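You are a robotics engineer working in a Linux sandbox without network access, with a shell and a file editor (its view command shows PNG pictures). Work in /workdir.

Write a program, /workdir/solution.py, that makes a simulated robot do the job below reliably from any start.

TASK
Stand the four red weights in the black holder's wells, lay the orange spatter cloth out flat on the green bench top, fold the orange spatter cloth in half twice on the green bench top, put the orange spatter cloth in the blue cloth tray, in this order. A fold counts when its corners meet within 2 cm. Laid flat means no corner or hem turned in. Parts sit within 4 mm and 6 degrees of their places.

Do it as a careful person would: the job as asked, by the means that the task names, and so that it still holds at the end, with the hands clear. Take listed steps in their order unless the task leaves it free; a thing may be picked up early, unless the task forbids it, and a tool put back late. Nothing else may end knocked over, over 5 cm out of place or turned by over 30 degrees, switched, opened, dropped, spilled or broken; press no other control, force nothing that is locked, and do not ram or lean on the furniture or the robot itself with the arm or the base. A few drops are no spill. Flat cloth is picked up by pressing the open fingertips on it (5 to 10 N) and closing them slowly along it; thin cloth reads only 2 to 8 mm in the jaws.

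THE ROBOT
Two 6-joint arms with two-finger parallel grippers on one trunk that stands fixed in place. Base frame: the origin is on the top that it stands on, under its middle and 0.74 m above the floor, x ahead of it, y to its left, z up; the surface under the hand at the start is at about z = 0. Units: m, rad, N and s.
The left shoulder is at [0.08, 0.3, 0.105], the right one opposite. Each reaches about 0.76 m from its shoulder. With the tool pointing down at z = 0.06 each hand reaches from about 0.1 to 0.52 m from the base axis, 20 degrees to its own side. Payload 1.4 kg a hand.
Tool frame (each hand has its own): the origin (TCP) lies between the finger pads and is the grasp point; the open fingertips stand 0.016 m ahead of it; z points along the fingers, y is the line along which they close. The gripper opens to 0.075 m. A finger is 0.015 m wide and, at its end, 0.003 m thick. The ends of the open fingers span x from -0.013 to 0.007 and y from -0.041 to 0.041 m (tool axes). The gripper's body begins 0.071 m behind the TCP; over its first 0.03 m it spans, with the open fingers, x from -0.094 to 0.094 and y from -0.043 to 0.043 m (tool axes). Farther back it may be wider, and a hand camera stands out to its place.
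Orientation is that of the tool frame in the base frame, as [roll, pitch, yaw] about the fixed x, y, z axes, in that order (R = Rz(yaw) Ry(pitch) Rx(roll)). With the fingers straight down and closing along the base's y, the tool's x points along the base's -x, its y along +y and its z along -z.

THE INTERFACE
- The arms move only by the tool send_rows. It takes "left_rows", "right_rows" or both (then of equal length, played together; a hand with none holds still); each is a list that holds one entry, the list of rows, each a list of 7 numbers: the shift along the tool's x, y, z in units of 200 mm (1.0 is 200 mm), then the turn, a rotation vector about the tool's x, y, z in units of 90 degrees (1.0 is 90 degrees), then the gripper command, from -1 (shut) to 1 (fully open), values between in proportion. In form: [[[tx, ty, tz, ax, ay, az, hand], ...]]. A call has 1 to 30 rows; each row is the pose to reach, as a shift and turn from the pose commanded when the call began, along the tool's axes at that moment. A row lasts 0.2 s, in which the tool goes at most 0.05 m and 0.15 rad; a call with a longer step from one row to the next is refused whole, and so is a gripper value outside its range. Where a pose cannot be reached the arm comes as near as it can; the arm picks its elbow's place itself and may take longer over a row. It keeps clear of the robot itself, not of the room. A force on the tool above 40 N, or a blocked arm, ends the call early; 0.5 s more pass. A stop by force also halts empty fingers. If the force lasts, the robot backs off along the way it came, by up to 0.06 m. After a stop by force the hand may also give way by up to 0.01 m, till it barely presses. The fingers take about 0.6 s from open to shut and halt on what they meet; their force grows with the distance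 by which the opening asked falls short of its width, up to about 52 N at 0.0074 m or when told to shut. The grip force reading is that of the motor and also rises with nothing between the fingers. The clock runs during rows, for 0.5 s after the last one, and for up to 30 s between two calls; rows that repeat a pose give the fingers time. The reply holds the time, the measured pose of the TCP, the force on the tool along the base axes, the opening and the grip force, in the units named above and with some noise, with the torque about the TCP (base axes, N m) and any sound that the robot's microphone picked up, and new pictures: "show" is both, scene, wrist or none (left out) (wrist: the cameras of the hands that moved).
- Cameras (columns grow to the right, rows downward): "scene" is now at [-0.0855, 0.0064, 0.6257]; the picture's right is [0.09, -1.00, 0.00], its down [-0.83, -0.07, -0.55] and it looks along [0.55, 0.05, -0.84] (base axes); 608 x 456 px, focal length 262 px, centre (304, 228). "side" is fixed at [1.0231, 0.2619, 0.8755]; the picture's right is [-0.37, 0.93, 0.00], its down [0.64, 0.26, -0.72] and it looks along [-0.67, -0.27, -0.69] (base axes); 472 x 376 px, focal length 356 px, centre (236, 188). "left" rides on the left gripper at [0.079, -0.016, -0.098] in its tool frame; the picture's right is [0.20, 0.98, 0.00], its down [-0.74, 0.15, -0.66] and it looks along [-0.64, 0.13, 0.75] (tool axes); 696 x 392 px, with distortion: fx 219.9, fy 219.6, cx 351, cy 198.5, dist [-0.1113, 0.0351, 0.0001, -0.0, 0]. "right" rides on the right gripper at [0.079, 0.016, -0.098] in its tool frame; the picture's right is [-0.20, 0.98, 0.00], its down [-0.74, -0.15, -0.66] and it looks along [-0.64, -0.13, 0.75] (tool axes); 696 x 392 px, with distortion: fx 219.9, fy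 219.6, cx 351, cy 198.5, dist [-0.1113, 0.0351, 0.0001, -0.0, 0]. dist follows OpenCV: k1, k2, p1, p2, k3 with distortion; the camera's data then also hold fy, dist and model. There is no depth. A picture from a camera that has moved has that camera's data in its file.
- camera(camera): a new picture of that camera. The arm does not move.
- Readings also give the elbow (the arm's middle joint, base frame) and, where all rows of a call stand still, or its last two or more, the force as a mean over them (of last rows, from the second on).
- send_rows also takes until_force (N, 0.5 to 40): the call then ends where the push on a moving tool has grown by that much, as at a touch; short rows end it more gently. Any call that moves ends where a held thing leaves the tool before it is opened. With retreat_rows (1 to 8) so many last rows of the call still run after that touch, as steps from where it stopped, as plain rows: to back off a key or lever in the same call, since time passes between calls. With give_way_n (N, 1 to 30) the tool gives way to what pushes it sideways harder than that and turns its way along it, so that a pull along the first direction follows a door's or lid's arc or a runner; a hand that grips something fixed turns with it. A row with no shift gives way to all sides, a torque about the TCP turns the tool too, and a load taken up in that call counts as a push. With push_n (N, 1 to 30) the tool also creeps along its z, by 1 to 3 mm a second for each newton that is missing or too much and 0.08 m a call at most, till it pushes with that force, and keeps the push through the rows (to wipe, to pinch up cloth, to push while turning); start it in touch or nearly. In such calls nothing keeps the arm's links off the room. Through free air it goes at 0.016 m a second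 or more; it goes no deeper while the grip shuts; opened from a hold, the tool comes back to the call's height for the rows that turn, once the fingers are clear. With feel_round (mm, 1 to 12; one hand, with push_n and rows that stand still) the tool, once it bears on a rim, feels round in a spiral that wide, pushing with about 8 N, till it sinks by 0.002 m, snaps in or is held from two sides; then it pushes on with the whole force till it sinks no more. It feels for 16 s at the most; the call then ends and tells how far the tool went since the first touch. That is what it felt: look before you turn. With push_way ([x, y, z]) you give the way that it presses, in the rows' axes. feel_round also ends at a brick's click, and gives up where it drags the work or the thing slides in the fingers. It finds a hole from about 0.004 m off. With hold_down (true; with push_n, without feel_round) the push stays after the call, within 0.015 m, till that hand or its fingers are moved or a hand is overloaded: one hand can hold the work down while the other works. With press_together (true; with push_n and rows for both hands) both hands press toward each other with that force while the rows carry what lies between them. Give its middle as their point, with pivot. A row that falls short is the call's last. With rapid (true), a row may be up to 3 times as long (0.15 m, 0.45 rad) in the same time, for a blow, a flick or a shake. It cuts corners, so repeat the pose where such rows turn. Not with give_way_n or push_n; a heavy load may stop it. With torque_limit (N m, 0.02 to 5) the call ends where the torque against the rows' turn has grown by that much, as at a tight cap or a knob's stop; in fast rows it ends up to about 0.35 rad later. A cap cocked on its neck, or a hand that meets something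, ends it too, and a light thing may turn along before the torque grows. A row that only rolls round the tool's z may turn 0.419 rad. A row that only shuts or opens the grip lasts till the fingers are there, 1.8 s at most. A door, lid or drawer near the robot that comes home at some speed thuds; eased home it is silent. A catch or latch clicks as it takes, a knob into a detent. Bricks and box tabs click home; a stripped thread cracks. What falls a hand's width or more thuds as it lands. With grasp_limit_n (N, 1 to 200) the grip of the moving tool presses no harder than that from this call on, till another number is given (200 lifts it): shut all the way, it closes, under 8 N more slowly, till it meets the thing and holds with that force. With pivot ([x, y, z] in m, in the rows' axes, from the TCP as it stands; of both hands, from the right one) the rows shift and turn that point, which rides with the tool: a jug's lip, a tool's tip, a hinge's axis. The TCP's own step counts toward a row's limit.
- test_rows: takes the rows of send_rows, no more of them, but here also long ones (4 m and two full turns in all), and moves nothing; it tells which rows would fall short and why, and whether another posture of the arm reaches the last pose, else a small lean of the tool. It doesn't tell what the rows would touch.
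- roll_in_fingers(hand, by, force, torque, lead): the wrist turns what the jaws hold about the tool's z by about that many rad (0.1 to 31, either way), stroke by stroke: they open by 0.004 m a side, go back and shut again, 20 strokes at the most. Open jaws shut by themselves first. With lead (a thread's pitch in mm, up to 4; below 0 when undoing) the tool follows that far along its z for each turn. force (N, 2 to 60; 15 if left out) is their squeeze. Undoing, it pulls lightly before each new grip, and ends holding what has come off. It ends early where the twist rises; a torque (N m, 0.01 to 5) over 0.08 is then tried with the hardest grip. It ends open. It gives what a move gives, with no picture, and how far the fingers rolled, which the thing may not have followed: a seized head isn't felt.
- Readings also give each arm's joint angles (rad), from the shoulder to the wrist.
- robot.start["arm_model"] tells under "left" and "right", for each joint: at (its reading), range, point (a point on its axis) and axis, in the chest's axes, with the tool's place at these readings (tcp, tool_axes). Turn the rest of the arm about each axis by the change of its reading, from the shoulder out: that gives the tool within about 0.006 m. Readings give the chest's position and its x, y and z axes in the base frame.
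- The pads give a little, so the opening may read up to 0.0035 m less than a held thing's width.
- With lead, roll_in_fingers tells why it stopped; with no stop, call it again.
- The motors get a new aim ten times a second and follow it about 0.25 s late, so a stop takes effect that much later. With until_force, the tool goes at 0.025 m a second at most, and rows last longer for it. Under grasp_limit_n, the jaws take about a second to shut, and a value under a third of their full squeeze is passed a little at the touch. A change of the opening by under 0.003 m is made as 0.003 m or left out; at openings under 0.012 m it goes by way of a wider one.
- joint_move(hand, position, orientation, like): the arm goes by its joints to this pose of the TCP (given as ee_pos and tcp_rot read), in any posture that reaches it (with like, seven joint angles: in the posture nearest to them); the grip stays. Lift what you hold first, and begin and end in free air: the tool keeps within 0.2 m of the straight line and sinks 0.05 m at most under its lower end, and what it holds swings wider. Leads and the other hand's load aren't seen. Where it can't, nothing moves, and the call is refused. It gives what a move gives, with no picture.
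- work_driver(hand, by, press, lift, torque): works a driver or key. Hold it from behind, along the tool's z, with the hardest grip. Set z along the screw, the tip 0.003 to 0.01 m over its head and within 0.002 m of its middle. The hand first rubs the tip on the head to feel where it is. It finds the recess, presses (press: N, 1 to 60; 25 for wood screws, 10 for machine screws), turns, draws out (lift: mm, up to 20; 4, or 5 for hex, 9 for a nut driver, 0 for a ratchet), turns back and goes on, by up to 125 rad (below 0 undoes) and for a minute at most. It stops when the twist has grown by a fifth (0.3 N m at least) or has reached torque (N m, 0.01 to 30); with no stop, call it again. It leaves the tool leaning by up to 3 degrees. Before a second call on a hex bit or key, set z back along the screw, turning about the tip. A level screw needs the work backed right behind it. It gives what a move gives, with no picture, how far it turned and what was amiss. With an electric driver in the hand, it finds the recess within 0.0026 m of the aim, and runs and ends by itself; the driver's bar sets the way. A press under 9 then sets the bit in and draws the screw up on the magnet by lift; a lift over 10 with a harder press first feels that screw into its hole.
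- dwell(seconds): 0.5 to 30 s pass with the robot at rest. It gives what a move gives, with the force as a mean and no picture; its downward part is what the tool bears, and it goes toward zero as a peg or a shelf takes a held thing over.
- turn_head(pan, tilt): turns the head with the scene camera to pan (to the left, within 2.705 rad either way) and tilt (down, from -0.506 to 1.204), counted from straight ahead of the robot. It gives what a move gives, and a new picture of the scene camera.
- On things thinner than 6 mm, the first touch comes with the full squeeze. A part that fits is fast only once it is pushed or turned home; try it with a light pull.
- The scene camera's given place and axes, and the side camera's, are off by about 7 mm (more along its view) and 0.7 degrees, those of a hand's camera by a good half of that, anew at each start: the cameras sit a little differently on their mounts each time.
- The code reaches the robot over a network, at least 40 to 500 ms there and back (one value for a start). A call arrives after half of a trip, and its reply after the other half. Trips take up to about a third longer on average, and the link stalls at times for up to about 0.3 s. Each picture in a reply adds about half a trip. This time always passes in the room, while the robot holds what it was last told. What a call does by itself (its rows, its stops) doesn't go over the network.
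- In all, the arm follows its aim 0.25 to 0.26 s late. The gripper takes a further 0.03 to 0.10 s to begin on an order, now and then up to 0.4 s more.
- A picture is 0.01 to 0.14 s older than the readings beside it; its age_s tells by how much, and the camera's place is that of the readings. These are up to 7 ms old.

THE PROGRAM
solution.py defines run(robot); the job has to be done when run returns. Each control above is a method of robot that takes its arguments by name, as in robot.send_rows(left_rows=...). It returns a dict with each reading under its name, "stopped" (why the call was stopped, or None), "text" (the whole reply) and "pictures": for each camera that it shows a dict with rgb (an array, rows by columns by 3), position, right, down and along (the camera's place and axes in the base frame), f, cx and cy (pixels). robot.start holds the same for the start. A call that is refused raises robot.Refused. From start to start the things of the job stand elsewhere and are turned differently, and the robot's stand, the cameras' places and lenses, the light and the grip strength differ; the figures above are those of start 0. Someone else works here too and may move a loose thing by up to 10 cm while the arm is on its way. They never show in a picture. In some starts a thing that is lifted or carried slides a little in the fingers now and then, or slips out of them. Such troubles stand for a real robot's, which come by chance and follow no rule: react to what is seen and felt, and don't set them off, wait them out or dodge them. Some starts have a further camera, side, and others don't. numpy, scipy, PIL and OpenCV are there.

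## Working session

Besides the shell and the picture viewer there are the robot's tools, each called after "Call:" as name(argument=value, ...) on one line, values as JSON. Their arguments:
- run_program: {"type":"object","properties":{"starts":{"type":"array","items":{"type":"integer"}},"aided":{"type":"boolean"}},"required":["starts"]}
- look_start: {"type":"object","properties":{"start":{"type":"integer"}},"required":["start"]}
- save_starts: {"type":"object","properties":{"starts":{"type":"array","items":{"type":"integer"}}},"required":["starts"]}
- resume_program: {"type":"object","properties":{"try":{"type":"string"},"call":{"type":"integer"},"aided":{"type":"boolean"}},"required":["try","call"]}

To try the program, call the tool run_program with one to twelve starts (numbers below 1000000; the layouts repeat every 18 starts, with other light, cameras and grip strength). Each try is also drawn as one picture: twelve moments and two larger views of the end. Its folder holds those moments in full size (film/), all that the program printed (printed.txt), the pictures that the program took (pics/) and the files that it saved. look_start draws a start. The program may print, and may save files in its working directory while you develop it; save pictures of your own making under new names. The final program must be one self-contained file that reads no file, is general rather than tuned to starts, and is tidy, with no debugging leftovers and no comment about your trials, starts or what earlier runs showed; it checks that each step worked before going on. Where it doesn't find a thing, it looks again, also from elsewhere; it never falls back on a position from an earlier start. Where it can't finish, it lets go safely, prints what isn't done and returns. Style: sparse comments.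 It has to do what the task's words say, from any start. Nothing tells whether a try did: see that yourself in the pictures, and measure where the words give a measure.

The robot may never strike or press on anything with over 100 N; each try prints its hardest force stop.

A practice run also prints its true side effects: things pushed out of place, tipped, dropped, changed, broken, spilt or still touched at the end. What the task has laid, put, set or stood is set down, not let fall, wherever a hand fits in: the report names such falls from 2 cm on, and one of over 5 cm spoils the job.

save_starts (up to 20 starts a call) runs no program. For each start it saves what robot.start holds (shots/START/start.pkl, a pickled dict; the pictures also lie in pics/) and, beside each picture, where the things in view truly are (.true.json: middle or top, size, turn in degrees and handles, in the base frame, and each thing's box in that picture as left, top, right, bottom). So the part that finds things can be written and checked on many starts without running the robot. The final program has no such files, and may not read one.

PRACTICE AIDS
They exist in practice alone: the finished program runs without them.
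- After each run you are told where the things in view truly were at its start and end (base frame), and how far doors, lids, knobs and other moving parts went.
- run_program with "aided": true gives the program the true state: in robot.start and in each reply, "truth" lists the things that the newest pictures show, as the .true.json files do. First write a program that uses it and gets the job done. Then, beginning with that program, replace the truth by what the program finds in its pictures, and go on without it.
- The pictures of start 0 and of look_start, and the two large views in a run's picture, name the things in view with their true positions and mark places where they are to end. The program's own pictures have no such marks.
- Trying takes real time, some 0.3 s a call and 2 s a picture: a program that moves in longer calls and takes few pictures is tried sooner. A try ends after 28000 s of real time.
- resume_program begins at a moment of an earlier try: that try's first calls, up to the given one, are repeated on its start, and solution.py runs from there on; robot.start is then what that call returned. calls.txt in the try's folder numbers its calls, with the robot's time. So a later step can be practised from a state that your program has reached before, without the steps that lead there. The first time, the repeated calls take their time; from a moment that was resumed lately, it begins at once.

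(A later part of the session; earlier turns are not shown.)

View /workdir/view/m0.png

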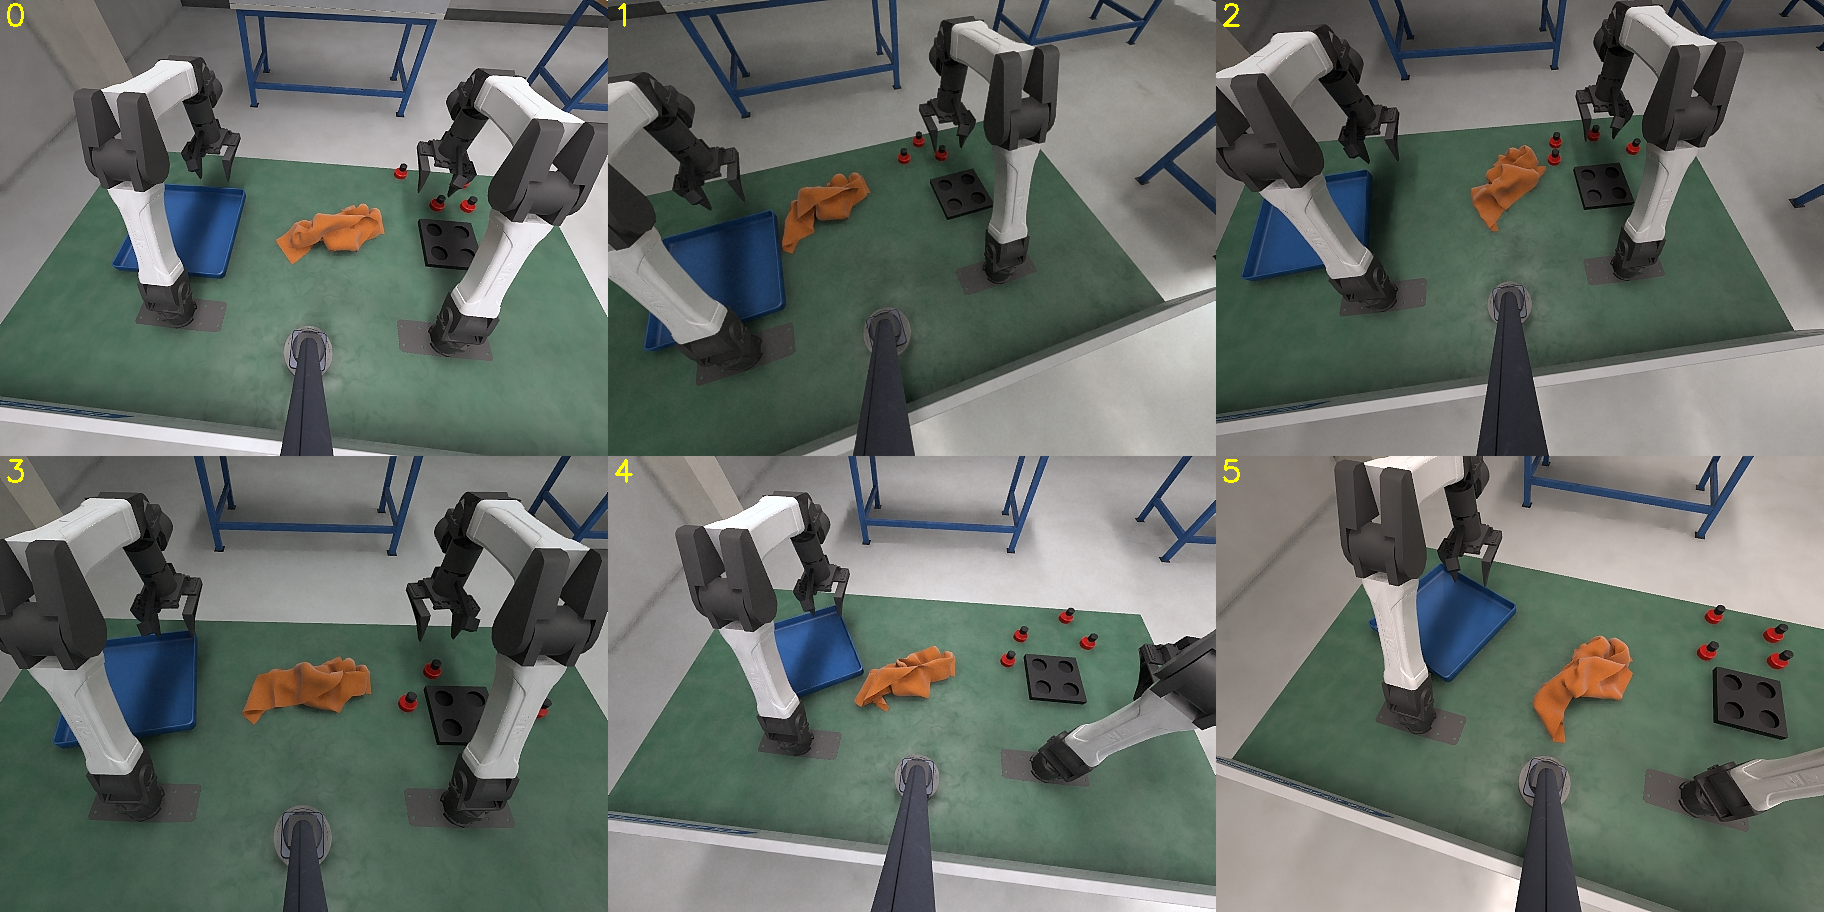

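View /workdir/view/m1.png

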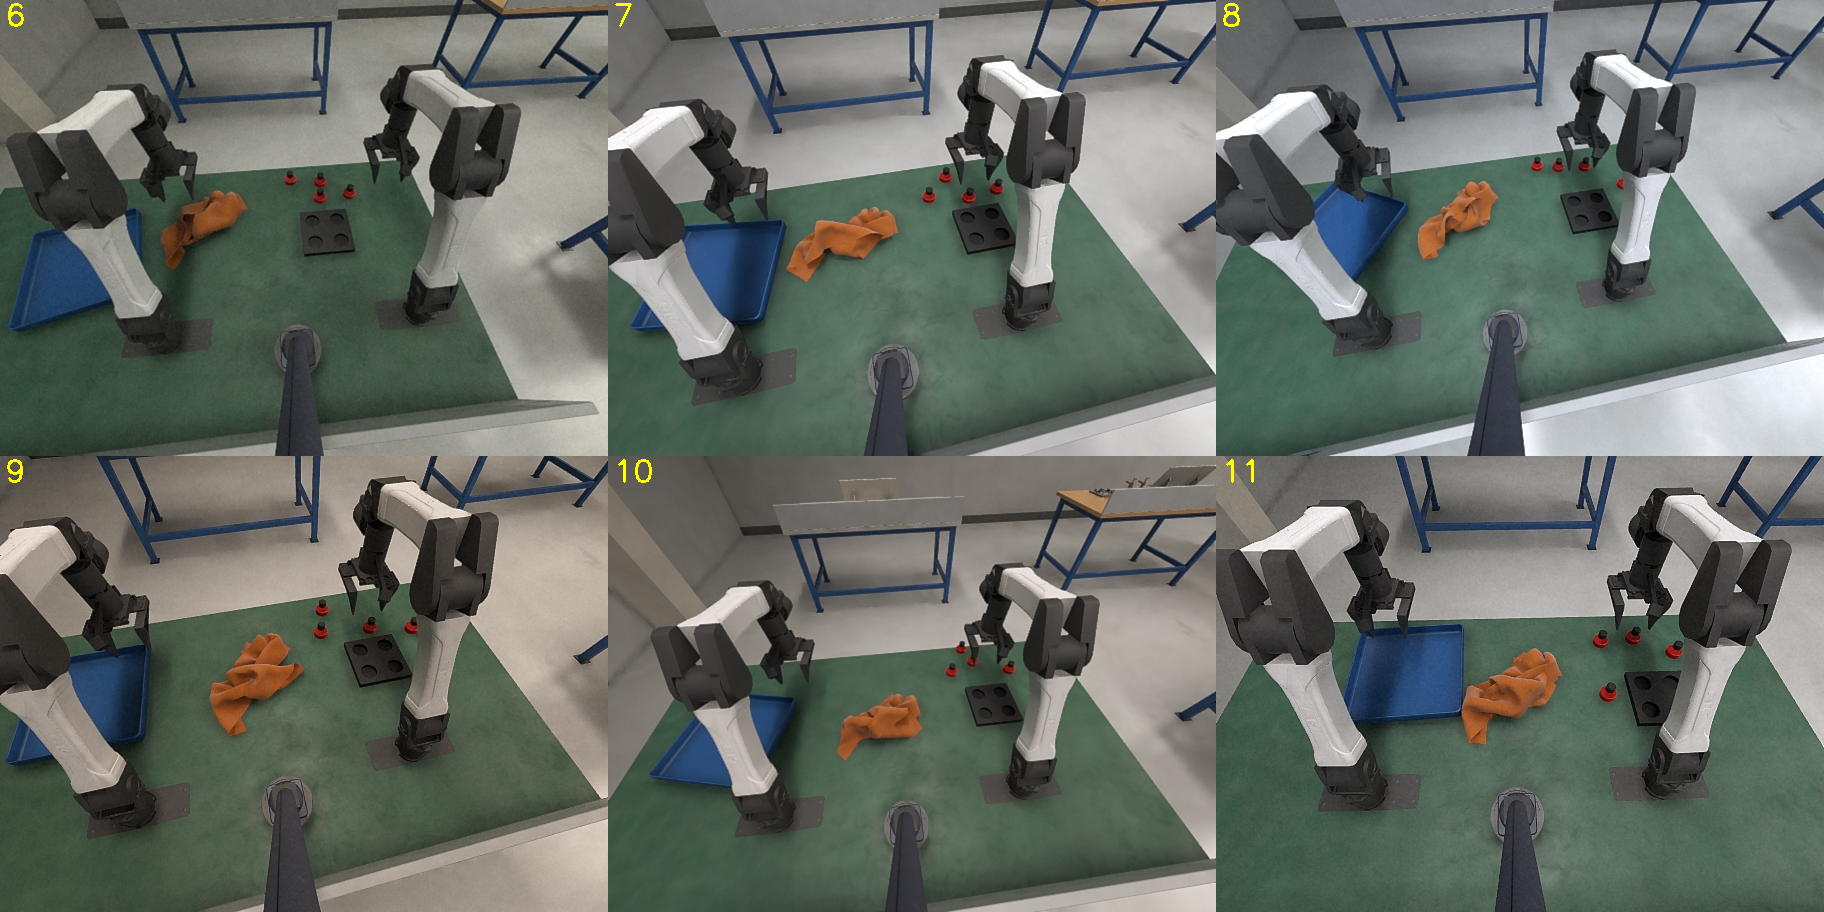

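View /workdir/view/m2.png

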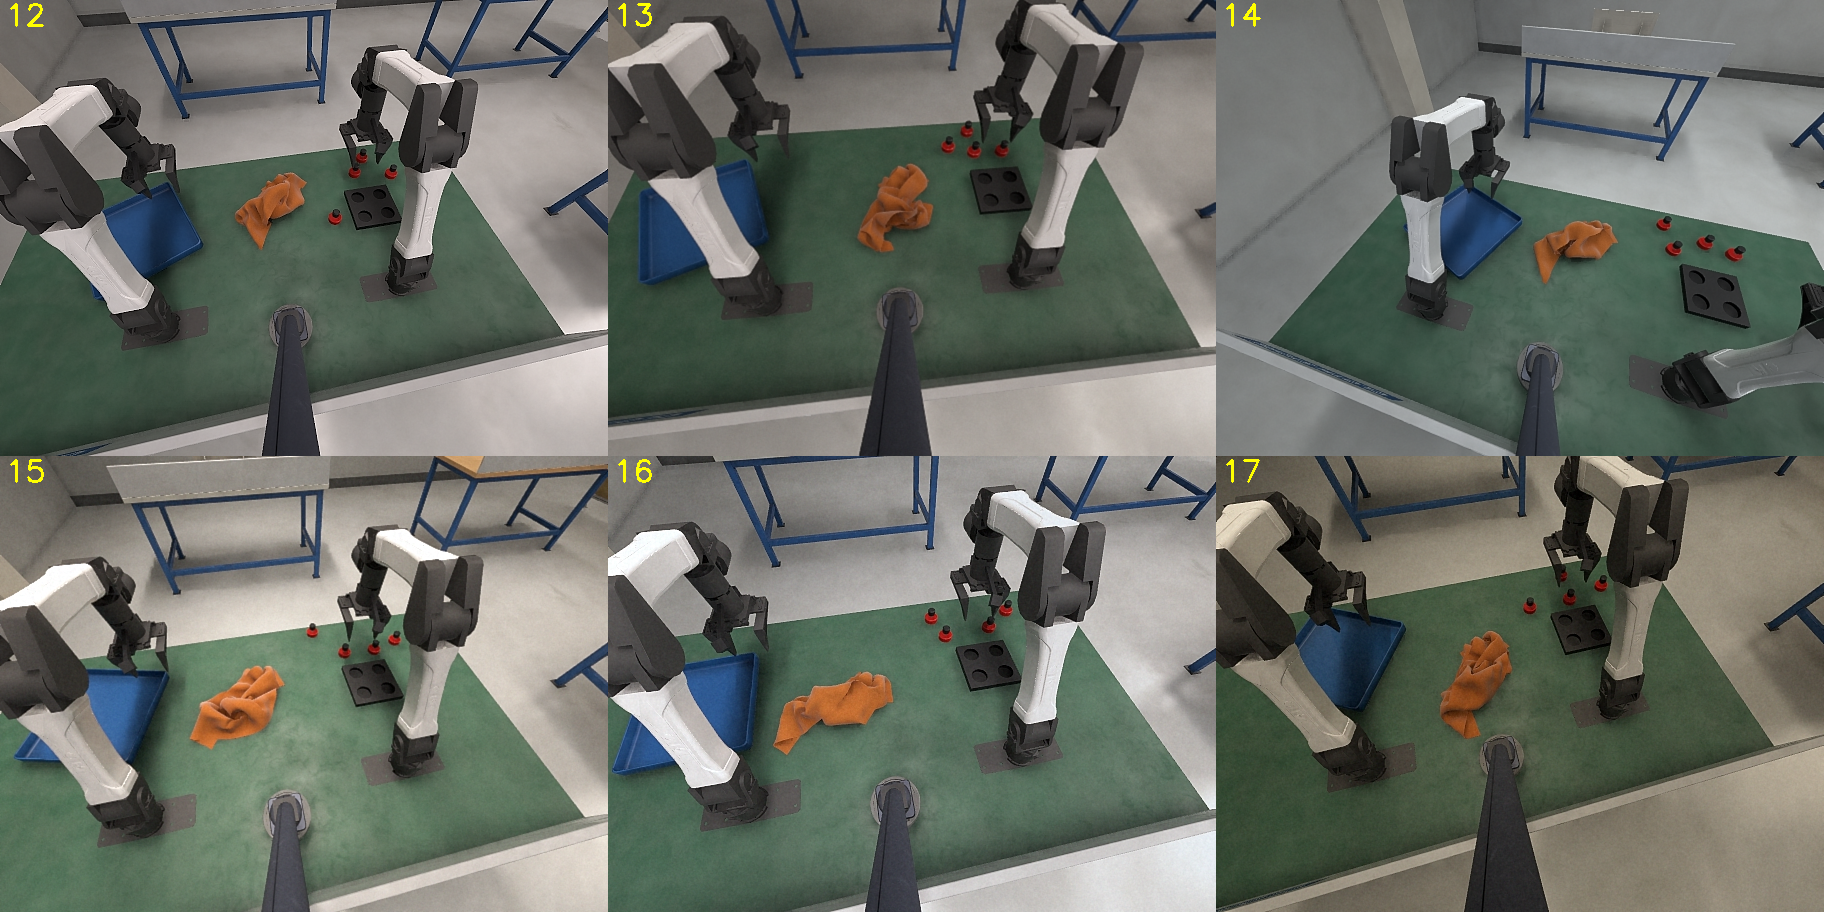

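```bash
cd /workdir; cat > dev/truths.py <<'E'
import json,glob
for i in range(18):
    th={}
    for f in glob.glob(f'shots/{i}/pics/*.true.json'):
        for t in json.load(open(f))['things']:
            t.pop('box',None)
            th[json.dumps(t)]=t
    print('==',i)
    print(' W',[t['centre'][:2] for t in th.values() if 'weight' in t['name']], {tuple(t['size']) for t in th.values() if 'weight' in t['name']})
    for t in th.values():
        if 'weight' not in t['name'] and t['name']!='cloth tray':
            t.pop('corners',None)
            print('  ',t)
E
python3 dev/truths.py
```

```text
== 0
 W [[0.548, -0.45], [0.45, -0.443], [0.445, -0.352], [0.568, -0.256]] {(0.04, 0.04, 0.046)}
   {'name': 'orange spatter cloth', 'centre': [0.322, -0.056, 0.022], 'top_z': 0.075, 'own_corners': [[0.328, -0.189, 0.001], [0.403, -0.066, 0.002], [0.209, 0.06, 0.001], [0.334, -0.161, 0.05]], 'lies_open': 0.19}
   {'name': 'green bench top', 'top': [0.235, 0.0, 0.0], 'size': [1.38, 0.72], 'yaw': 90.0}
   {'name': 'blue cloth tray', 'centre': [0.287, 0.364, 0.015], 'size': [0.28, 0.28, 0.03], 'yaw': 91.0, 'tilt': 0, 'foot_top_z': [0.0, 0.03]}
== 1
 W [[0.499, -0.192], [0.557, -0.262], [0.412, -0.509], [0.473, -0.312]] {(0.04, 0.04, 0.046)}
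   {'name': 'orange spatter cloth', 'centre': [0.394, 0.073, 0.024], 'top_z': 0.088, 'own_corners': [[0.401, -0.055, 0.001], [0.475, 0.066, 0.004], [0.268, 0.187, 0.001], [0.388, -0.025, 0.05]], 'lies_open': 0.17}
   {'name': 'green bench top', 'top': [0.235, 0.05, 0.0], 'size': [1.38, 0.72], 'yaw': 90.0}
   {'name': 'blue cloth tray', 'centre': [0.263, 0.353, 0.015], 'size': [0.28, 0.28, 0.03], 'yaw': 91.0, 'tilt': 0, 'foot_top_z': [0.0, 0.03]}
== 2
 W [[0.511, -0.335], [0.439, -0.447], [0.495, -0.203], [0.425, -0.185]] {(0.04, 0.04, 0.046)}
   {'name': 'orange spatter cloth', 'centre': [0.365, -0.035, 0.02], 'top_z': 0.07, 'own_corners': [[0.427, -0.138, 0.001], [0.432, 0.008, 0.001], [0.202, 0.011, 0.001], [0.389, -0.151, 0.024]], 'lies_open': 0.19}
   {'name': 'green bench top', 'top': [0.235, 0.05, 0.0], 'size': [1.38, 0.72], 'yaw': 90.0}
   {'name': 'blue cloth tray', 'centre': [0.286, 0.501, 0.015], 'size': [0.28, 0.28, 0.03], 'yaw': 95.0, 'tilt': 0, 'foot_top_z': [0.0, 0.03]}
== 3
 W [[0.286, -0.239], [0.351, -0.572], [0.381, -0.317], [0.278, -0.536]] {(0.04, 0.04, 0.046)}
   {'name': 'orange spatter cloth', 'centre': [0.331, -0.029, 0.023], 'top_z': 0.09, 'own_corners': [[0.314, -0.159, 0.001], [0.412, -0.056, 0.002], [0.227, 0.111, 0.001], [0.318, -0.126, 0.032]], 'lies_open': 0.19}
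   {'name': 'green bench top', 'top': [0.185, 0.0, 0.0], 'size': [1.38, 0.72], 'yaw': 90.0}
   {'name': 'blue cloth tray', 'centre': [0.323, 0.399, 0.015], 'size': [0.28, 0.28, 0.03], 'yaw': 101.0, 'tilt': 0, 'foot_top_z': [0.0, 0.03]}
== 4
 W [[0.549, -0.44], [0.456, -0.284], [0.447, -0.485], [0.358, -0.237]] {(0.04, 0.04, 0.046)}
   {'name': 'orange spatter cloth', 'centre': [0.274, 0.051, 0.023], 'top_z': 0.072, 'own_corners': [[0.292, -0.084, 0.001], [0.354, 0.044, 0.005], [0.164, 0.094, 0.001], [0.285, -0.023, 0.044]], 'lies_open': 0.18}
   {'name': 'green bench top', 'top': [0.235, 0.0, 0.0], 'size': [1.38, 0.72], 'yaw': 90.0}
   {'name': 'blue cloth tray', 'centre': [0.325, 0.366, 0.015], 'size': [0.28, 0.28, 0.03], 'yaw': 119.0, 'tilt': 0, 'foot_top_z': [0.0, 0.03]}
== 5
 W [[0.529, -0.487], [0.424, -0.319], [0.55, -0.339], [0.447, -0.489]] {(0.04, 0.04, 0.046)}
   {'name': 'orange spatter cloth', 'centre': [0.267, -0.036, 0.022], 'top_z': 0.074, 'own_corners': [[0.352, -0.146, 0.001], [0.344, 0.004, 0.001], [0.099, -0.026, 0.001], [0.316, -0.149, 0.002]], 'lies_open': 0.2}
   {'name': 'green bench top', 'top': [0.235, -0.05, 0.0], 'size': [1.38, 0.72], 'yaw': 90.0}
   {'name': 'blue cloth tray', 'centre': [0.339, 0.357, 0.015], 'size': [0.28, 0.28, 0.03], 'yaw': 70.0, 'tilt': 0, 'foot_top_z': [0.0, 0.03]}
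== 6
 W [[0.449, -0.206], [0.51, -0.119], [0.441, -0.109], [0.529, -0.019]] {(0.04, 0.04, 0.046)}
   {'name': 'orange spatter cloth', 'centre': [0.38, 0.248, 0.023], 'top_z': 0.085, 'own_corners': [[0.424, 0.125, 0.001], [0.463, 0.265, 0.001], [0.233, 0.319, 0.001], [0.421, 0.141, 0.027]], 'lies_open': 0.16}
   {'name': 'green bench top', 'top': [0.235, 0.25, 0.0], 'size': [1.38, 0.72], 'yaw': 90.0}
   {'name': 'blue cloth tray', 'centre': [0.274, 0.555, 0.015], 'size': [0.28, 0.28, 0.03], 'yaw': 105.0, 'tilt': 0, 'foot_top_z': [0.0, 0.03]}
== 7
 W [[0.454, -0.185], [0.527, -0.259], [0.444, -0.403], [0.426, -0.304]] {(0.04, 0.04, 0.046)}
   {'name': 'orange spatter cloth', 'centre': [0.355, 0.066, 0.023], 'top_z': 0.078, 'own_corners': [[0.346, -0.069, 0.001], [0.438, 0.031, 0.001], [0.247, 0.183, 0.001], [0.323, -0.029, 0.036]], 'lies_open': 0.18}
   {'name': 'green bench top', 'top': [0.235, 0.05, 0.0], 'size': [1.38, 0.72], 'yaw': 90.0}
   {'name': 'blue cloth tray', 'centre': [0.32, 0.396, 0.015], 'size': [0.28, 0.28, 0.03], 'yaw': 83.0, 'tilt': 0, 'foot_top_z': [0.0, 0.03]}
== 8
 W [[0.511, -0.265], [0.497, -0.357], [0.529, -0.193], [0.393, -0.461]] {(0.04, 0.04, 0.046)}
   {'name': 'orange spatter cloth', 'centre': [0.367, 0.081, 0.022], 'top_z': 0.082, 'own_corners': [[0.417, -0.04, 0.001], [0.457, 0.091, 0.012], [0.239, 0.158, 0.001], [0.388, -0.015, 0.017]], 'lies_open': 0.19}
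   {'name': 'green bench top', 'top': [0.235, 0.05, 0.0], 'size': [1.38, 0.72], 'yaw': 90.0}
   {'name': 'blue cloth tray', 'centre': [0.377, 0.435, 0.015], 'size': [0.28, 0.28, 0.03], 'yaw': 60.0, 'tilt': 0, 'foot_top_z': [0.0, 0.03]}
== 9
 W [[0.427, -0.332], [0.528, -0.212], [0.44, -0.185], [0.398, -0.455]] {(0.04, 0.04, 0.046)}
   {'name': 'orange spatter cloth', 'centre': [0.334, 0.025, 0.019], 'top_z': 0.066, 'own_corners': [[0.405, -0.088, 0.001], [0.427, 0.054, 0.001], [0.183, 0.065, 0.001], [0.342, -0.1, 0.001]], 'lies_open': 0.21}
   {'name': 'green bench top', 'top': [0.235, 0.05, 0.0], 'size': [1.38, 0.72], 'yaw': 90.0}
   {'name': 'blue cloth tray', 'centre': [0.351, 0.439, 0.015], 'size': [0.28, 0.28, 0.03], 'yaw': 90.0, 'tilt': 0, 'foot_top_z': [0.0, 0.03]}
== 10
 W [[0.502, -0.299], [0.449, -0.419], [0.462, -0.21], [0.575, -0.273]] {(0.04, 0.04, 0.046)}
   {'name': 'orange spatter cloth', 'centre': [0.287, 0.043, 0.025], 'top_z': 0.087, 'own_corners': [[0.295, -0.074, 0.001], [0.37, 0.043, 0.002], [0.18, 0.154, 0.001], [0.255, -0.074, 0.001]], 'lies_open': 0.18}
   {'name': 'green bench top', 'top': [0.235, 0.05, 0.0], 'size': [1.38, 0.72], 'yaw': 90.0}
   {'name': 'blue cloth tray', 'centre': [0.293, 0.488, 0.015], 'size': [0.28, 0.28, 0.03], 'yaw': 77.0, 'tilt': 0, 'foot_top_z': [0.0, 0.03]}
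== 11
 W [[0.453, -0.339], [0.444, -0.246], [0.274, -0.233], [0.4, -0.439]] {(0.04, 0.04, 0.046)}
   {'name': 'orange spatter cloth', 'centre': [0.299, -0.006, 0.021], 'top_z': 0.073, 'own_corners': [[0.337, -0.127, 0.001], [0.397, 0.0, 0.003], [0.154, 0.066, 0.001], [0.306, -0.109, 0.003]], 'lies_open': 0.2}
   {'name': 'green bench top', 'top': [0.185, 0.0, 0.0], 'size': [1.38, 0.72], 'yaw': 90.0}
   {'name': 'blue cloth tray', 'centre': [0.357, 0.269, 0.015], 'size': [0.28, 0.28, 0.03], 'yaw': 93.0, 'tilt': 0, 'foot_top_z': [0.0, 0.03]}
== 12
 W [[0.287, -0.183], [0.46, -0.298], [0.432, -0.422], [0.525, -0.345]] {(0.04, 0.04, 0.046)}
   {'name': 'orange spatter cloth', 'centre': [0.381, -0.002, 0.025], 'top_z': 0.084, 'own_corners': [[0.43, -0.107, 0.001], [0.451, 0.032, 0.002], [0.224, 0.051, 0.004], [0.426, -0.097, 0.007]], 'lies_open': 0.18}
   {'name': 'green bench top', 'top': [0.235, 0.05, 0.0], 'size': [1.38, 0.72], 'yaw': 90.0}
   {'name': 'blue cloth tray', 'centre': [0.334, 0.397, 0.015], 'size': [0.28, 0.28, 0.03], 'yaw': 115.0, 'tilt': 0, 'foot_top_z': [0.0, 0.03]}
== 13
 W [[0.546, -0.262], [0.485, -0.189], [0.457, -0.266], [0.454, -0.354]] {(0.04, 0.04, 0.046)}
   {'name': 'orange spatter cloth', 'centre': [0.283, -0.015, 0.021], 'top_z': 0.083, 'own_corners': [[0.364, -0.114, 0.001], [0.364, 0.035, 0.001], [0.157, 0.004, 0.001], [0.294, -0.061, 0.008]], 'lies_open': 0.19}
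   {'name': 'green bench top', 'top': [0.235, 0.05, 0.0], 'size': [1.38, 0.72], 'yaw': 90.0}
   {'name': 'blue cloth tray', 'centre': [0.295, 0.495, 0.015], 'size': [0.28, 0.28, 0.03], 'yaw': 109.0, 'tilt': 0, 'foot_top_z': [0.0, 0.03]}
== 14
 W [[0.466, -0.497], [0.528, -0.299], [0.432, -0.321], [0.485, -0.419]] {(0.04, 0.04, 0.046)}
   {'name': 'orange spatter cloth', 'centre': [0.367, -0.03, 0.025], 'top_z': 0.096, 'own_corners': [[0.417, -0.158, 0.001], [0.452, -0.02, 0.001], [0.21, 0.03, 0.003], [0.397, -0.139, 0.027]], 'lies_open': 0.17}
   {'name': 'green bench top', 'top': [0.235, -0.05, 0.0], 'size': [1.38, 0.72], 'yaw': 90.0}
   {'name': 'blue cloth tray', 'centre': [0.33, 0.337, 0.015], 'size': [0.28, 0.28, 0.03], 'yaw': 67.0, 'tilt': 0, 'foot_top_z': [0.0, 0.03]}
== 15
 W [[0.441, -0.266], [0.557, -0.183], [0.463, -0.453], [0.436, -0.368]] {(0.04, 0.04, 0.046)}
   {'name': 'orange spatter cloth', 'centre': [0.318, 0.074, 0.021], 'top_z': 0.065, 'own_corners': [[0.357, -0.051, 0.001], [0.414, 0.077, 0.001], [0.195, 0.167, 0.001], [0.338, -0.028, 0.017]], 'lies_open': 0.22}
   {'name': 'green bench top', 'top': [0.235, 0.05, 0.0], 'size': [1.38, 0.72], 'yaw': 90.0}
   {'name': 'blue cloth tray', 'centre': [0.36, 0.459, 0.015], 'size': [0.28, 0.28, 0.03], 'yaw': 76.0, 'tilt': 0, 'foot_top_z': [0.0, 0.03]}
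== 16
 W [[0.436, -0.221], [0.447, -0.362], [0.516, -0.195], [0.505, -0.441]] {(0.04, 0.04, 0.046)}
   {'name': 'orange spatter cloth', 'centre': [0.265, 0.1, 0.022], 'top_z': 0.071, 'own_corners': [[0.245, -0.031, 0.001], [0.344, 0.072, 0.002], [0.155, 0.233, 0.001], [0.251, -0.006, 0.033]], 'lies_open': 0.19}
   {'name': 'green bench top', 'top': [0.235, 0.05, 0.0], 'size': [1.38, 0.72], 'yaw': 90.0}
   {'name': 'blue cloth tray', 'centre': [0.318, 0.458, 0.015], 'size': [0.28, 0.28, 0.03], 'yaw': 92.0, 'tilt': 0, 'foot_top_z': [0.0, 0.03]}
== 17
 W [[0.535, -0.324], [0.429, -0.316], [0.459, -0.435], [0.426, -0.184]] {(0.04, 0.04, 0.046)}
   {'name': 'orange spatter cloth', 'centre': [0.232, 0.015, 0.022], 'top_z': 0.09, 'own_corners': [[0.307, -0.09, 0.001], [0.321, 0.053, 0.001], [0.069, 0.04, 0.001], [0.281, -0.084, 0.011]], 'lies_open': 0.2}
   {'name': 'green bench top', 'top': [0.235, 0.05, 0.0], 'size': [1.38, 0.72], 'yaw': 90.0}
   {'name': 'blue cloth tray', 'centre': [0.389, 0.381, 0.015], 'size': [0.28, 0.28, 0.03], 'yaw': 62.0, 'tilt': 0, 'foot_top_z': [0.0, 0.03]}
```

```bash
cd /workdir; which gcc g++ cc clang rustc go; python3 --version; python3 -c "
import pkgutil; print(sorted(m.name for m in pkgutil.iter_modules() if not m.name.startswith('_') and 'site-packages' in str(m.module_finder) or 'dist-packages' in str(m.module_finder)))"; df -h /workdir; for i in 4 5 14 6; do python3 -c "
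import pickle
s=pickle.load(open('shots/$i/start.pkl','rb'));print(s['text'])"; done
```

```text
Python 3.13.15
['OpenGL', 'PIL', 'absl', 'etils', 'fsspec', 'glfw', 'importlib_resources', 'mujoco', 'numpy', 'scipy', 'typing_extensions', 'zipp']
Filesystem      Size  Used Avail Use% Mounted on
/dev/vda        252G  1.4G   80G   2% /
t: 0.0
left_ee_pos: [0.398, 0.2933, 0.1138]
left_tcp_rot: [-3.129, -0.007, -3.135]
left_contact_force: [1.1, -0.4, 0.2]
left_wrist_torque: [-0.03, 0.01, -0.01]
left_width: 0.075
left_grip_force: 0.1
left_joint angles: [0.01, 0.436, 0.0, 1.339, 1.374, 1.557, 0.017]
left_elbow: [0.192, 0.2991, 0.344]
right_ee_pos: [0.1954, -0.5223, 0.1222]
right_tcp_rot: [3.136, -0.014, 3.129]
right_contact_force: [-0.1, -0.2, -0.1]
right_wrist_torque: [-0.03, 0.0, 0.01]
right_width: 0.075
right_grip_force: 0.0
right_joint angles: [-0.888, 0.065, 0.0, 1.773, 1.316, 1.58, -0.874]
right_elbow: [0.0831, -0.3289, 0.368]
chest position: [-0.0002, -0.0001, 0.1051]
chest axes: [[1.0, 0.0, 0.0], [0.0, 1.0, 0.0], [0.0, 0.0, 1.0]]
head pan, tilt: [0.099, 1.056]
t: 0.0
left_ee_pos: [0.3975, 0.2935, 0.1131]
left_tcp_rot: [-3.128, -0.009, -3.136]
left_contact_force: [-0.1, 0.0, -0.3]
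left_wrist_torque: [-0.01, 0.0, 0.02]
left_width: 0.075
left_grip_force: 0.1
left_joint angles: [0.01, 0.436, 0.0, 1.34, 1.374, 1.557, 0.016]
left_elbow: [0.1918, 0.2991, 0.3439]
right_ee_pos: [0.1734, -0.533, 0.1221]
right_tcp_rot: [3.138, -0.016, 3.131]
right_contact_force: [0.9, -0.3, 0.0]
right_wrist_torque: [0.0, 0.03, -0.03]
right_width: 0.075
right_grip_force: 0.0
right_joint angles: [-0.97, 0.047, 0.0, 1.794, 1.314, 1.583, -0.96]
right_elbow: [0.0781, -0.3271, 0.3688]
chest position: [-0.0, 0.0002, 0.1049]
chest axes: [[1.0, 0.0, 0.0], [0.0, 1.0, 0.0], [0.0, 0.0, 1.0]]
head pan, tilt: [0.283, 1.105]
t: 0.0
left_ee_pos: [0.3977, 0.2934, 0.1131]
left_tcp_rot: [-3.128, -0.008, -3.138]
left_contact_force: [-0.3, -0.2, -0.6]
left_wrist_torque: [-0.01, -0.03, 0.02]
left_width: 0.075
left_grip_force: 0.1
left_joint angles: [0.01, 0.438, 0.0, 1.339, 1.375, 1.557, 0.016]
left_elbow: [0.192, 0.299, 0.344]
right_ee_pos: [0.1751, -0.5311, 0.1225]
right_tcp_rot: [3.138, -0.016, 3.126]
right_contact_force: [0.3, 0.3, 0.1]
right_wrist_torque: [0.03, 0.01, -0.01]
right_width: 0.075
right_grip_force: 0.0
right_joint angles: [-0.963, 0.045, 0.0, 1.792, 1.314, 1.581, -0.946]
right_elbow: [0.0779, -0.3261, 0.3689]
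chest position: [0.0001, -0.0, 0.1051]
chest axes: [[1.0, 0.0, 0.0], [0.0, 1.0, 0.0], [0.0, 0.0, 1.0]]
head pan, tilt: [0.305, 0.906]
t: 0.0
left_ee_pos: [0.3977, 0.2938, 0.1128]
left_tcp_rot: [-3.129, -0.009, -3.136]
left_contact_force: [-0.3, 0.0, 0.3]
left_wrist_torque: [-0.07, -0.01, 0.02]
left_width: 0.075
left_grip_force: 0.2
left_joint angles: [0.01, 0.438, 0.0, 1.34, 1.374, 1.559, 0.016]
left_elbow: [0.192, 0.2989, 0.3441]
right_ee_pos: [0.3985, -0.2936, 0.1211]
right_tcp_rot: [3.129, -0.017, 3.135]
right_contact_force: [0.4, -0.4, 0.1]
right_wrist_torque: [-0.02, 0.0, 0.01]
right_width: 0.075
right_grip_force: 0.1
right_joint angles: [0.01, 0.452, 0.0, 1.286, 1.421, 1.559, 0.017]
right_elbow: [0.1949, -0.2989, 0.343]
chest position: [0.0, 0.0001, 0.105]
chest axes: [[1.0, 0.0, 0.0], [0.0, 1.0, 0.0], [0.0, 0.0, 1.0]]
head pan, tilt: [-0.079, 0.981]which: no gcc in (/usr/local/sbin:/usr/local/bin:/usr/sbin:/usr/bin:/sbin:/bin)
which: no g++ in (/usr/local/sbin:/usr/local/bin:/usr/sbin:/usr/bin:/sbin:/bin)
which: no cc in (/usr/local/sbin:/usr/local/bin:/usr/sbin:/usr/bin:/sbin:/bin)
which: no clang in (/usr/local/sbin:/usr/local/bin:/usr/sbin:/usr/bin:/sbin:/bin)
which: no rustc in (/usr/local/sbin:/usr/local/bin:/usr/sbin:/usr/bin:/sbin:/bin)
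which: no go in (/usr/local/sbin:/usr/local/bin:/usr/sbin:/usr/bin:/sbin:/bin)
```

Call:
look_start(start=5)

```text
t: 0.0
left_ee_pos: [0.3975, 0.2935, 0.1131]
left_tcp_rot: [-3.128, -0.009, -3.136]
left_contact_force: [-0.1, 0.0, -0.3]
left_wrist_torque: [-0.01, 0.0, 0.02]
left_width: 0.075
left_grip_force: 0.1
left_joint angles: [0.01, 0.436, 0.0, 1.34, 1.374, 1.557, 0.016]
left_elbow: [0.1918, 0.2991, 0.3439]
right_ee_pos: [0.1734, -0.533, 0.1221]
right_tcp_rot: [3.138, -0.016, 3.131]
right_contact_force: [0.9, -0.3, 0.0]
right_wrist_torque: [0.0, 0.03, -0.03]
right_width: 0.075
right_grip_force: 0.0
right_joint angles: [-0.97, 0.047, 0.0, 1.794, 1.314, 1.583, -0.96]
right_elbow: [0.0781, -0.3271, 0.3688]
chest position: [-0.0, 0.0002, 0.1049]
chest axes: [[1.0, 0.0, 0.0], [0.0, 1.0, 0.0], [0.0, 0.0, 1.0]]
head pan, tilt: [0.283, 1.105]
pictures: runs/002_start5/pics/000_scene.png, runs/002_start5/pics/000_right.png, runs/002_start5/pics/000_left.png, runs/002_start5/pics/000_side.png
```

View /workdir/runs/002_start5/pics/000_scene.png

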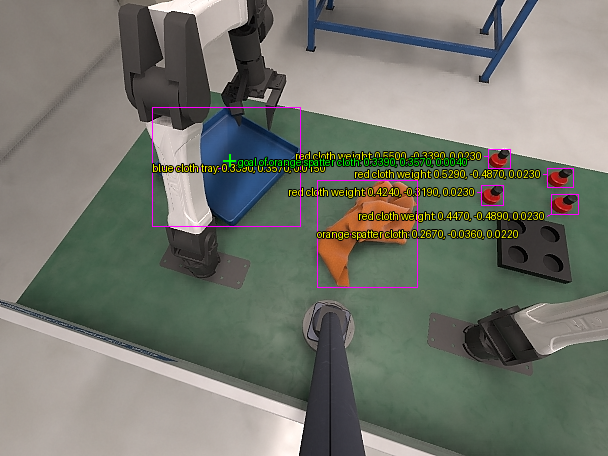

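```bash
cd /workdir; python3 -c "
import mujoco; print(mujoco.__version__)"; ls runs
```

```text
3.10.0
002_start5
```

```bash
cd /workdir; cat > dev/lib0.py <<'E'
import numpy as np, cv2, pickle, time
from scipy.spatial.transform import Rotation as Rot, Slerp

DOWN = np.array([[-1., 0, 0], [0, 1, 0], [0, 0, -1]])
def rz(a): return Rot.from_euler('z', a).as_matrix()
def ry(a): return Rot.from_euler('y', a).as_matrix()
def tool(heading=0., lean=0., roll=0.):
    return rz(heading) @ ry(-lean) @ DOWN @ rz(roll)

class Bot:
    def __init__(s, robot):
        s.r = robot; s.last = robot.start; s.grip = {'left': 1., 'right': 1.}; s.log = [('start', robot.start)]
    def call(s, name, tag='', **kw):
        t0=time.time()
        r = getattr(s.r, name)(**kw)
        if 'left_ee_pos' in r: s.last = r
        s.log.append((tag or name, r))
        return r
    def pose(s, h):
        return np.array(s.last[h + '_ee_pos']), Rot.from_euler('xyz', s.last[h + '_tcp_rot']).as_matrix()
    def rows(s, h, p, R, n, grip):
        p0, R0 = s.pose(h)
        d = R0.T @ (np.array(p) - p0); w = Rot.from_matrix(R0.T @ R).as_rotvec()
        return [list(d * k / n / .2) + list(w * k / n / (np.pi / 2)) + [grip] for k in range(1, n + 1)]
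    def move(s, goals, step=.035, turn=.12, hold=0, tag='', **kw):
        n = 1
        for h, (p, R) in goals.items():
            p0, R0 = s.pose(h)
            n = max(n, int(np.ceil(np.linalg.norm(p - p0) / step)), int(np.ceil(Rot.from_matrix(R0.T @ R).magnitude() / turn)))
        n = min(n, 30 - hold)
        a = {}
        for h, (p, R) in goals.items():
            rw = s.rows(h, p, R, n, s.grip[h]); a[h + '_rows'] = [rw + rw[-1:] * hold]
        r = s.call('send_rows', tag, **a, **kw)
        for h, (p, R) in goals.items():
            p1, R1 = s.pose(h)
            print(tag, h, 't', r['t'], 'goal', np.round(p, 3), 'err', np.round((p1 - p) * 1000, 1), 'rot', np.round(Rot.from_matrix(R1 @ R.T).as_rotvec(degrees=True), 1), 'F', r[h + '_contact_force'], 'w', r[h+'_width'], r['stopped'])
        return r
    def go(s, h, p, R, **kw):
        return s.move({h: (np.array(p, float), R)}, **kw)
    def jaws(s, h, g, n=3, **kw):
        s.grip[h] = g
        return s.call('send_rows', **{h + '_rows': [[[0, 0, 0, 0, 0, 0, g]] * n]}, **kw)
    def cam(s, c, tag=''):
        return s.call('camera', tag, camera=c)
    def save(s):
        pickle.dump(s.log, open('log.pkl', 'wb'))
E
cat dev/lib0.py > solution.py; cat >> solution.py <<'E'

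def run(robot):
    b = Bot(robot)
    try:
        t0=time.time()
        b.go('left', [.25, .45, .17], tool(.6, .2))
        print(b.last['text'])
        b.go('left', [.25, .45, .17], tool(.6, .2))
        b.go('right', [.28, -.38, .15], tool(0, 0))
        b.go('right', [.28, -.38, .15], tool(0, 0))
        r=b.cam('right'); print(r.keys(), r['text'])
        b.go('right', [.30, -.38, .07], tool(0, 0))
        b.go('right', [.30, -.38, .07], tool(0, 0))
        b.cam('right')
        b.go('right', [.42, -.32, .07], tool(0, 0.3))
        b.go('right', [.42, -.32, .07], tool(0, 0.3))
        b.cam('right')
        b.jaws('right',-1)
        b.cam('right')
        b.jaws('right',1)
        b.go('right', [.3, -.2, .17], tool(.5, 0))
        b.go('right', [.28, -.05, .16], tool(.8, 0))
        b.cam('right')
        b.go('right', [.25, -.45, .17], tool(-.6, .2))
        r=b.call('turn_head', pan=0, tilt=1.0)
        print(r['text'])
        b.go('left', [.22, .08, .1], tool(-.9, 0))
        b.cam('left')
        b.go('left', [.15, .13, .05], tool(-.9, 0))
        b.go('left', [.15, .13, .05], tool(-.9, 0))
        b.cam('left')
        b.go('left', [.15, .13, -.02], tool(-.9, 0), until_force=5, step=.005)
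        print(b.last['text'])
        b.cam('left')
        b.call('send_rows', left_rows=[[[0,0,0,0,0,0,1]]*8], push_n=7)
        print(b.last['text'])
        b.cam('left')
        b.go('left', [.15, .13, .1], tool(-.9, 0))
        print(time.time()-t0)
    finally:
        b.save()
E
```

```text
(no output)
```

Call:
run_program(starts=[0], aided=true)

```text
start 0: the program ran to its end; ended at 41 s after 29 calls; force stops 0; side effects: none; picture: runs/003_start0/film.png
truly, at the start (base frame, m): red cloth weight middle [0.548, -0.45, 0.023], turned 55.0 degrees; red cloth weight middle [0.45, -0.443, 0.023], turned -7.0 degrees; red cloth weight middle [0.445, -0.352, 0.023], turned 62.0 degrees; red cloth weight middle [0.568, -0.256, 0.023], turned -40.0 degrees; orange spatter cloth middle [0.322, -0.056, 0.022], its own corners [[0.328, -0.189, 0.001], [0.403, -0.066, 0.002], [0.209, 0.06, 0.001], [0.334, -0.161, 0.05]], 19% lying open; green bench top top [0.235, 0.0, 0.0], turned 90.0 degrees; cloth tray top [0.287, 0.364, 0.004], turned 91.0 degrees; blue cloth tray middle [0.287, 0.364, 0.015], turned 91.0 degrees
truly, at the end (base frame, m): red cloth weight middle [0.548, -0.45, 0.023], turned 55.0 degrees; red cloth weight middle [0.45, -0.443, 0.023], turned -7.0 degrees; red cloth weight middle [0.445, -0.352, 0.023], turned 62.0 degrees; red cloth weight middle [0.568, -0.256, 0.023], turned -40.0 degrees; orange spatter cloth middle [0.322, -0.056, 0.022], its own corners [[0.328, -0.189, 0.001], [0.403, -0.066, 0.002], [0.209, 0.06, 0.001], [0.334, -0.161, 0.05]], 19% lying open; green bench top top [0.235, 0.0, 0.0], turned 90.0 degrees; cloth tray top [0.287, 0.364, 0.004], turned 91.0 degrees; blue cloth tray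 middle [0.287, 0.364, 0.015], turned 91.0 degrees
.9, 2.0, -1.8] w 0.075 None
 left t 31.9 goal [0.15 0.13 0.05] err [ 5.7 -0.6  2.8] rot [ 1.4  0.3 -2.2] F [1.8, -1.6, 0.4] w 0.075 None
 left t 33.0 goal [0.15 0.13 0.05] err [ 2.1 -2.9 -0.6] rot [-1.  -0.7 -0.3] F [2.5, -3.1, 0.6] w 0.075 None
 left t 36.3 goal [ 0.15  0.13 -0.02] err [ 1.  -4.1 37.9] rot [-1.9 -1.1  0.3] F [-0.1, 0.9, 2.4] w 0.0747 stopped in row 10 (left hand): the force on the tool changed by as much as was asked; the commanded pose now lies on the row's line, as far along as the tool got
t: 36.3
left_ee_pos: [0.151, 0.1259, 0.0179]
left_tcp_rot: [-3.136, 0.038, 2.247]
left_contact_force: [-0.1, 0.9, 2.4]
left_wrist_torque: [-0.13, 0.13, 0.02]
left_width: 0.0747
left_grip_force: 0.1
left_joint angles: [1.054, -0.065, 0.0, 2.321, 0.846, 1.571, 0.159]
left_elbow: [0.0612, 0.2979, 0.3681]
right_ee_pos: [0.2436, -0.4463, 0.1728]
right_tcp_rot: [-3.123, 0.196, 2.529]
right_contact_force: [0.4, 0.2, -0.8]
right_wrist_torque: [-0.01, 0.02, 0.03]
right_width: 0.075
right_grip_force: 0.1
right_joint angles: [-0.656, -0.138, 0.0, 1.747, 1.335, 1.583, -0.044]
right_elbow: [0.0469, -0.29, 0.3669]
left joints allow a turn about the tool's z of: [2.443, -1.92]
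chest position: [-0.0001, 0.0002, 0.1052]
chest axes: [[1.0, 0.0, 0.0], [0.0, 1.0, 0.0], [0.0, 0.0, 1.0]]
head pan, tilt: [-0.002, 1.0]
stopped in row 10 (left hand): the force on the tool changed by as much as was asked; the commanded pose now lies on the row's line, as far along as the tool got
t: 39.3
left_ee_pos: [0.1508, 0.1257, 0.0174]
left_tcp_rot: [-3.137, 0.038, 2.245]
left_contact_force: [1.5, 0.7, 10.7]
left_mean force: [1.11, 0.38, 7.45]
left_wrist_torque: [-0.11, 0.26, -0.01]
left_width: 0.0747
left_grip_force: 0.1
left_joint angles: [1.056, -0.065, 0.0, 2.323, 0.843, 1.571, 0.159]
left_elbow: [0.0608, 0.2969, 0.3681]
right_ee_pos: [0.2436, -0.4463, 0.1728]
right_tcp_rot: [-3.121, 0.196, 2.529]
right_contact_force: [0.6, -0.5, -0.1]
right_mean force: [0.07, -0.09, 0.11]
right_wrist_torque: [0.02, 0.02, -0.02]
right_width: 0.075
right_grip_force: 0.1
right_joint angles: [-0.656, -0.138, 0.0, 1.747, 1.335, 1.583, -0.044]
right_elbow: [0.0469, -0.29, 0.3669]
left joints allow a turn about the tool's z of: [2.094, -1.92]
chest position: [-0.0001, 0.0002, 0.1052]
chest axes: [[1.0, 0.0, 0.0], [0.0, 1.0, 0.0], [0.0, 0.0, 1.0]]
head pan, tilt: [-0.002, 1.0]
 left t 41.2 goal [0.15 0.13 0.1 ] err [  3.1  -4.8 -18.2] rot [-0.7 -0.4  0.3] F [0.0, 1.0, -2.0] w 0.075 None
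59.303751945495605
```

```bash
cd /workdir; ls -R runs | tail -70
```

```text
runs:
002_start5
003_start0

runs/002_start5:
pics

runs/002_start5/pics:
000_left.json
000_left.png
000_right.json
000_right.png
000_scene.json
000_scene.png
000_side.json
000_side.png

runs/003_start0:
calls.txt
film
film.png
log.pkl
pics
printed.txt
solution.py

runs/003_start0/film:
00_0s.png
01_5s.png
02_5s.png
03_11s.png
04_17s.png
05_25s.png
06_25s.png
07_26s.png
08_32s.png
09_39s.png
10_39s.png
11_41s.png

runs/003_start0/pics:
000_left.json
000_left.png
000_right.json
000_right.png
000_scene.json
000_scene.png
000_side.json
000_side.png
006_right.json
006_right.png
009_right.json
009_right.png
013_right.json
013_right.png
015_right.json
015_right.png
020_right.json
020_right.png
023_scene.json
023_scene.png
025_left.json
025_left.png
029_left.json
029_left.png
031_left.json
031_left.png
034_left.json
034_left.png
```

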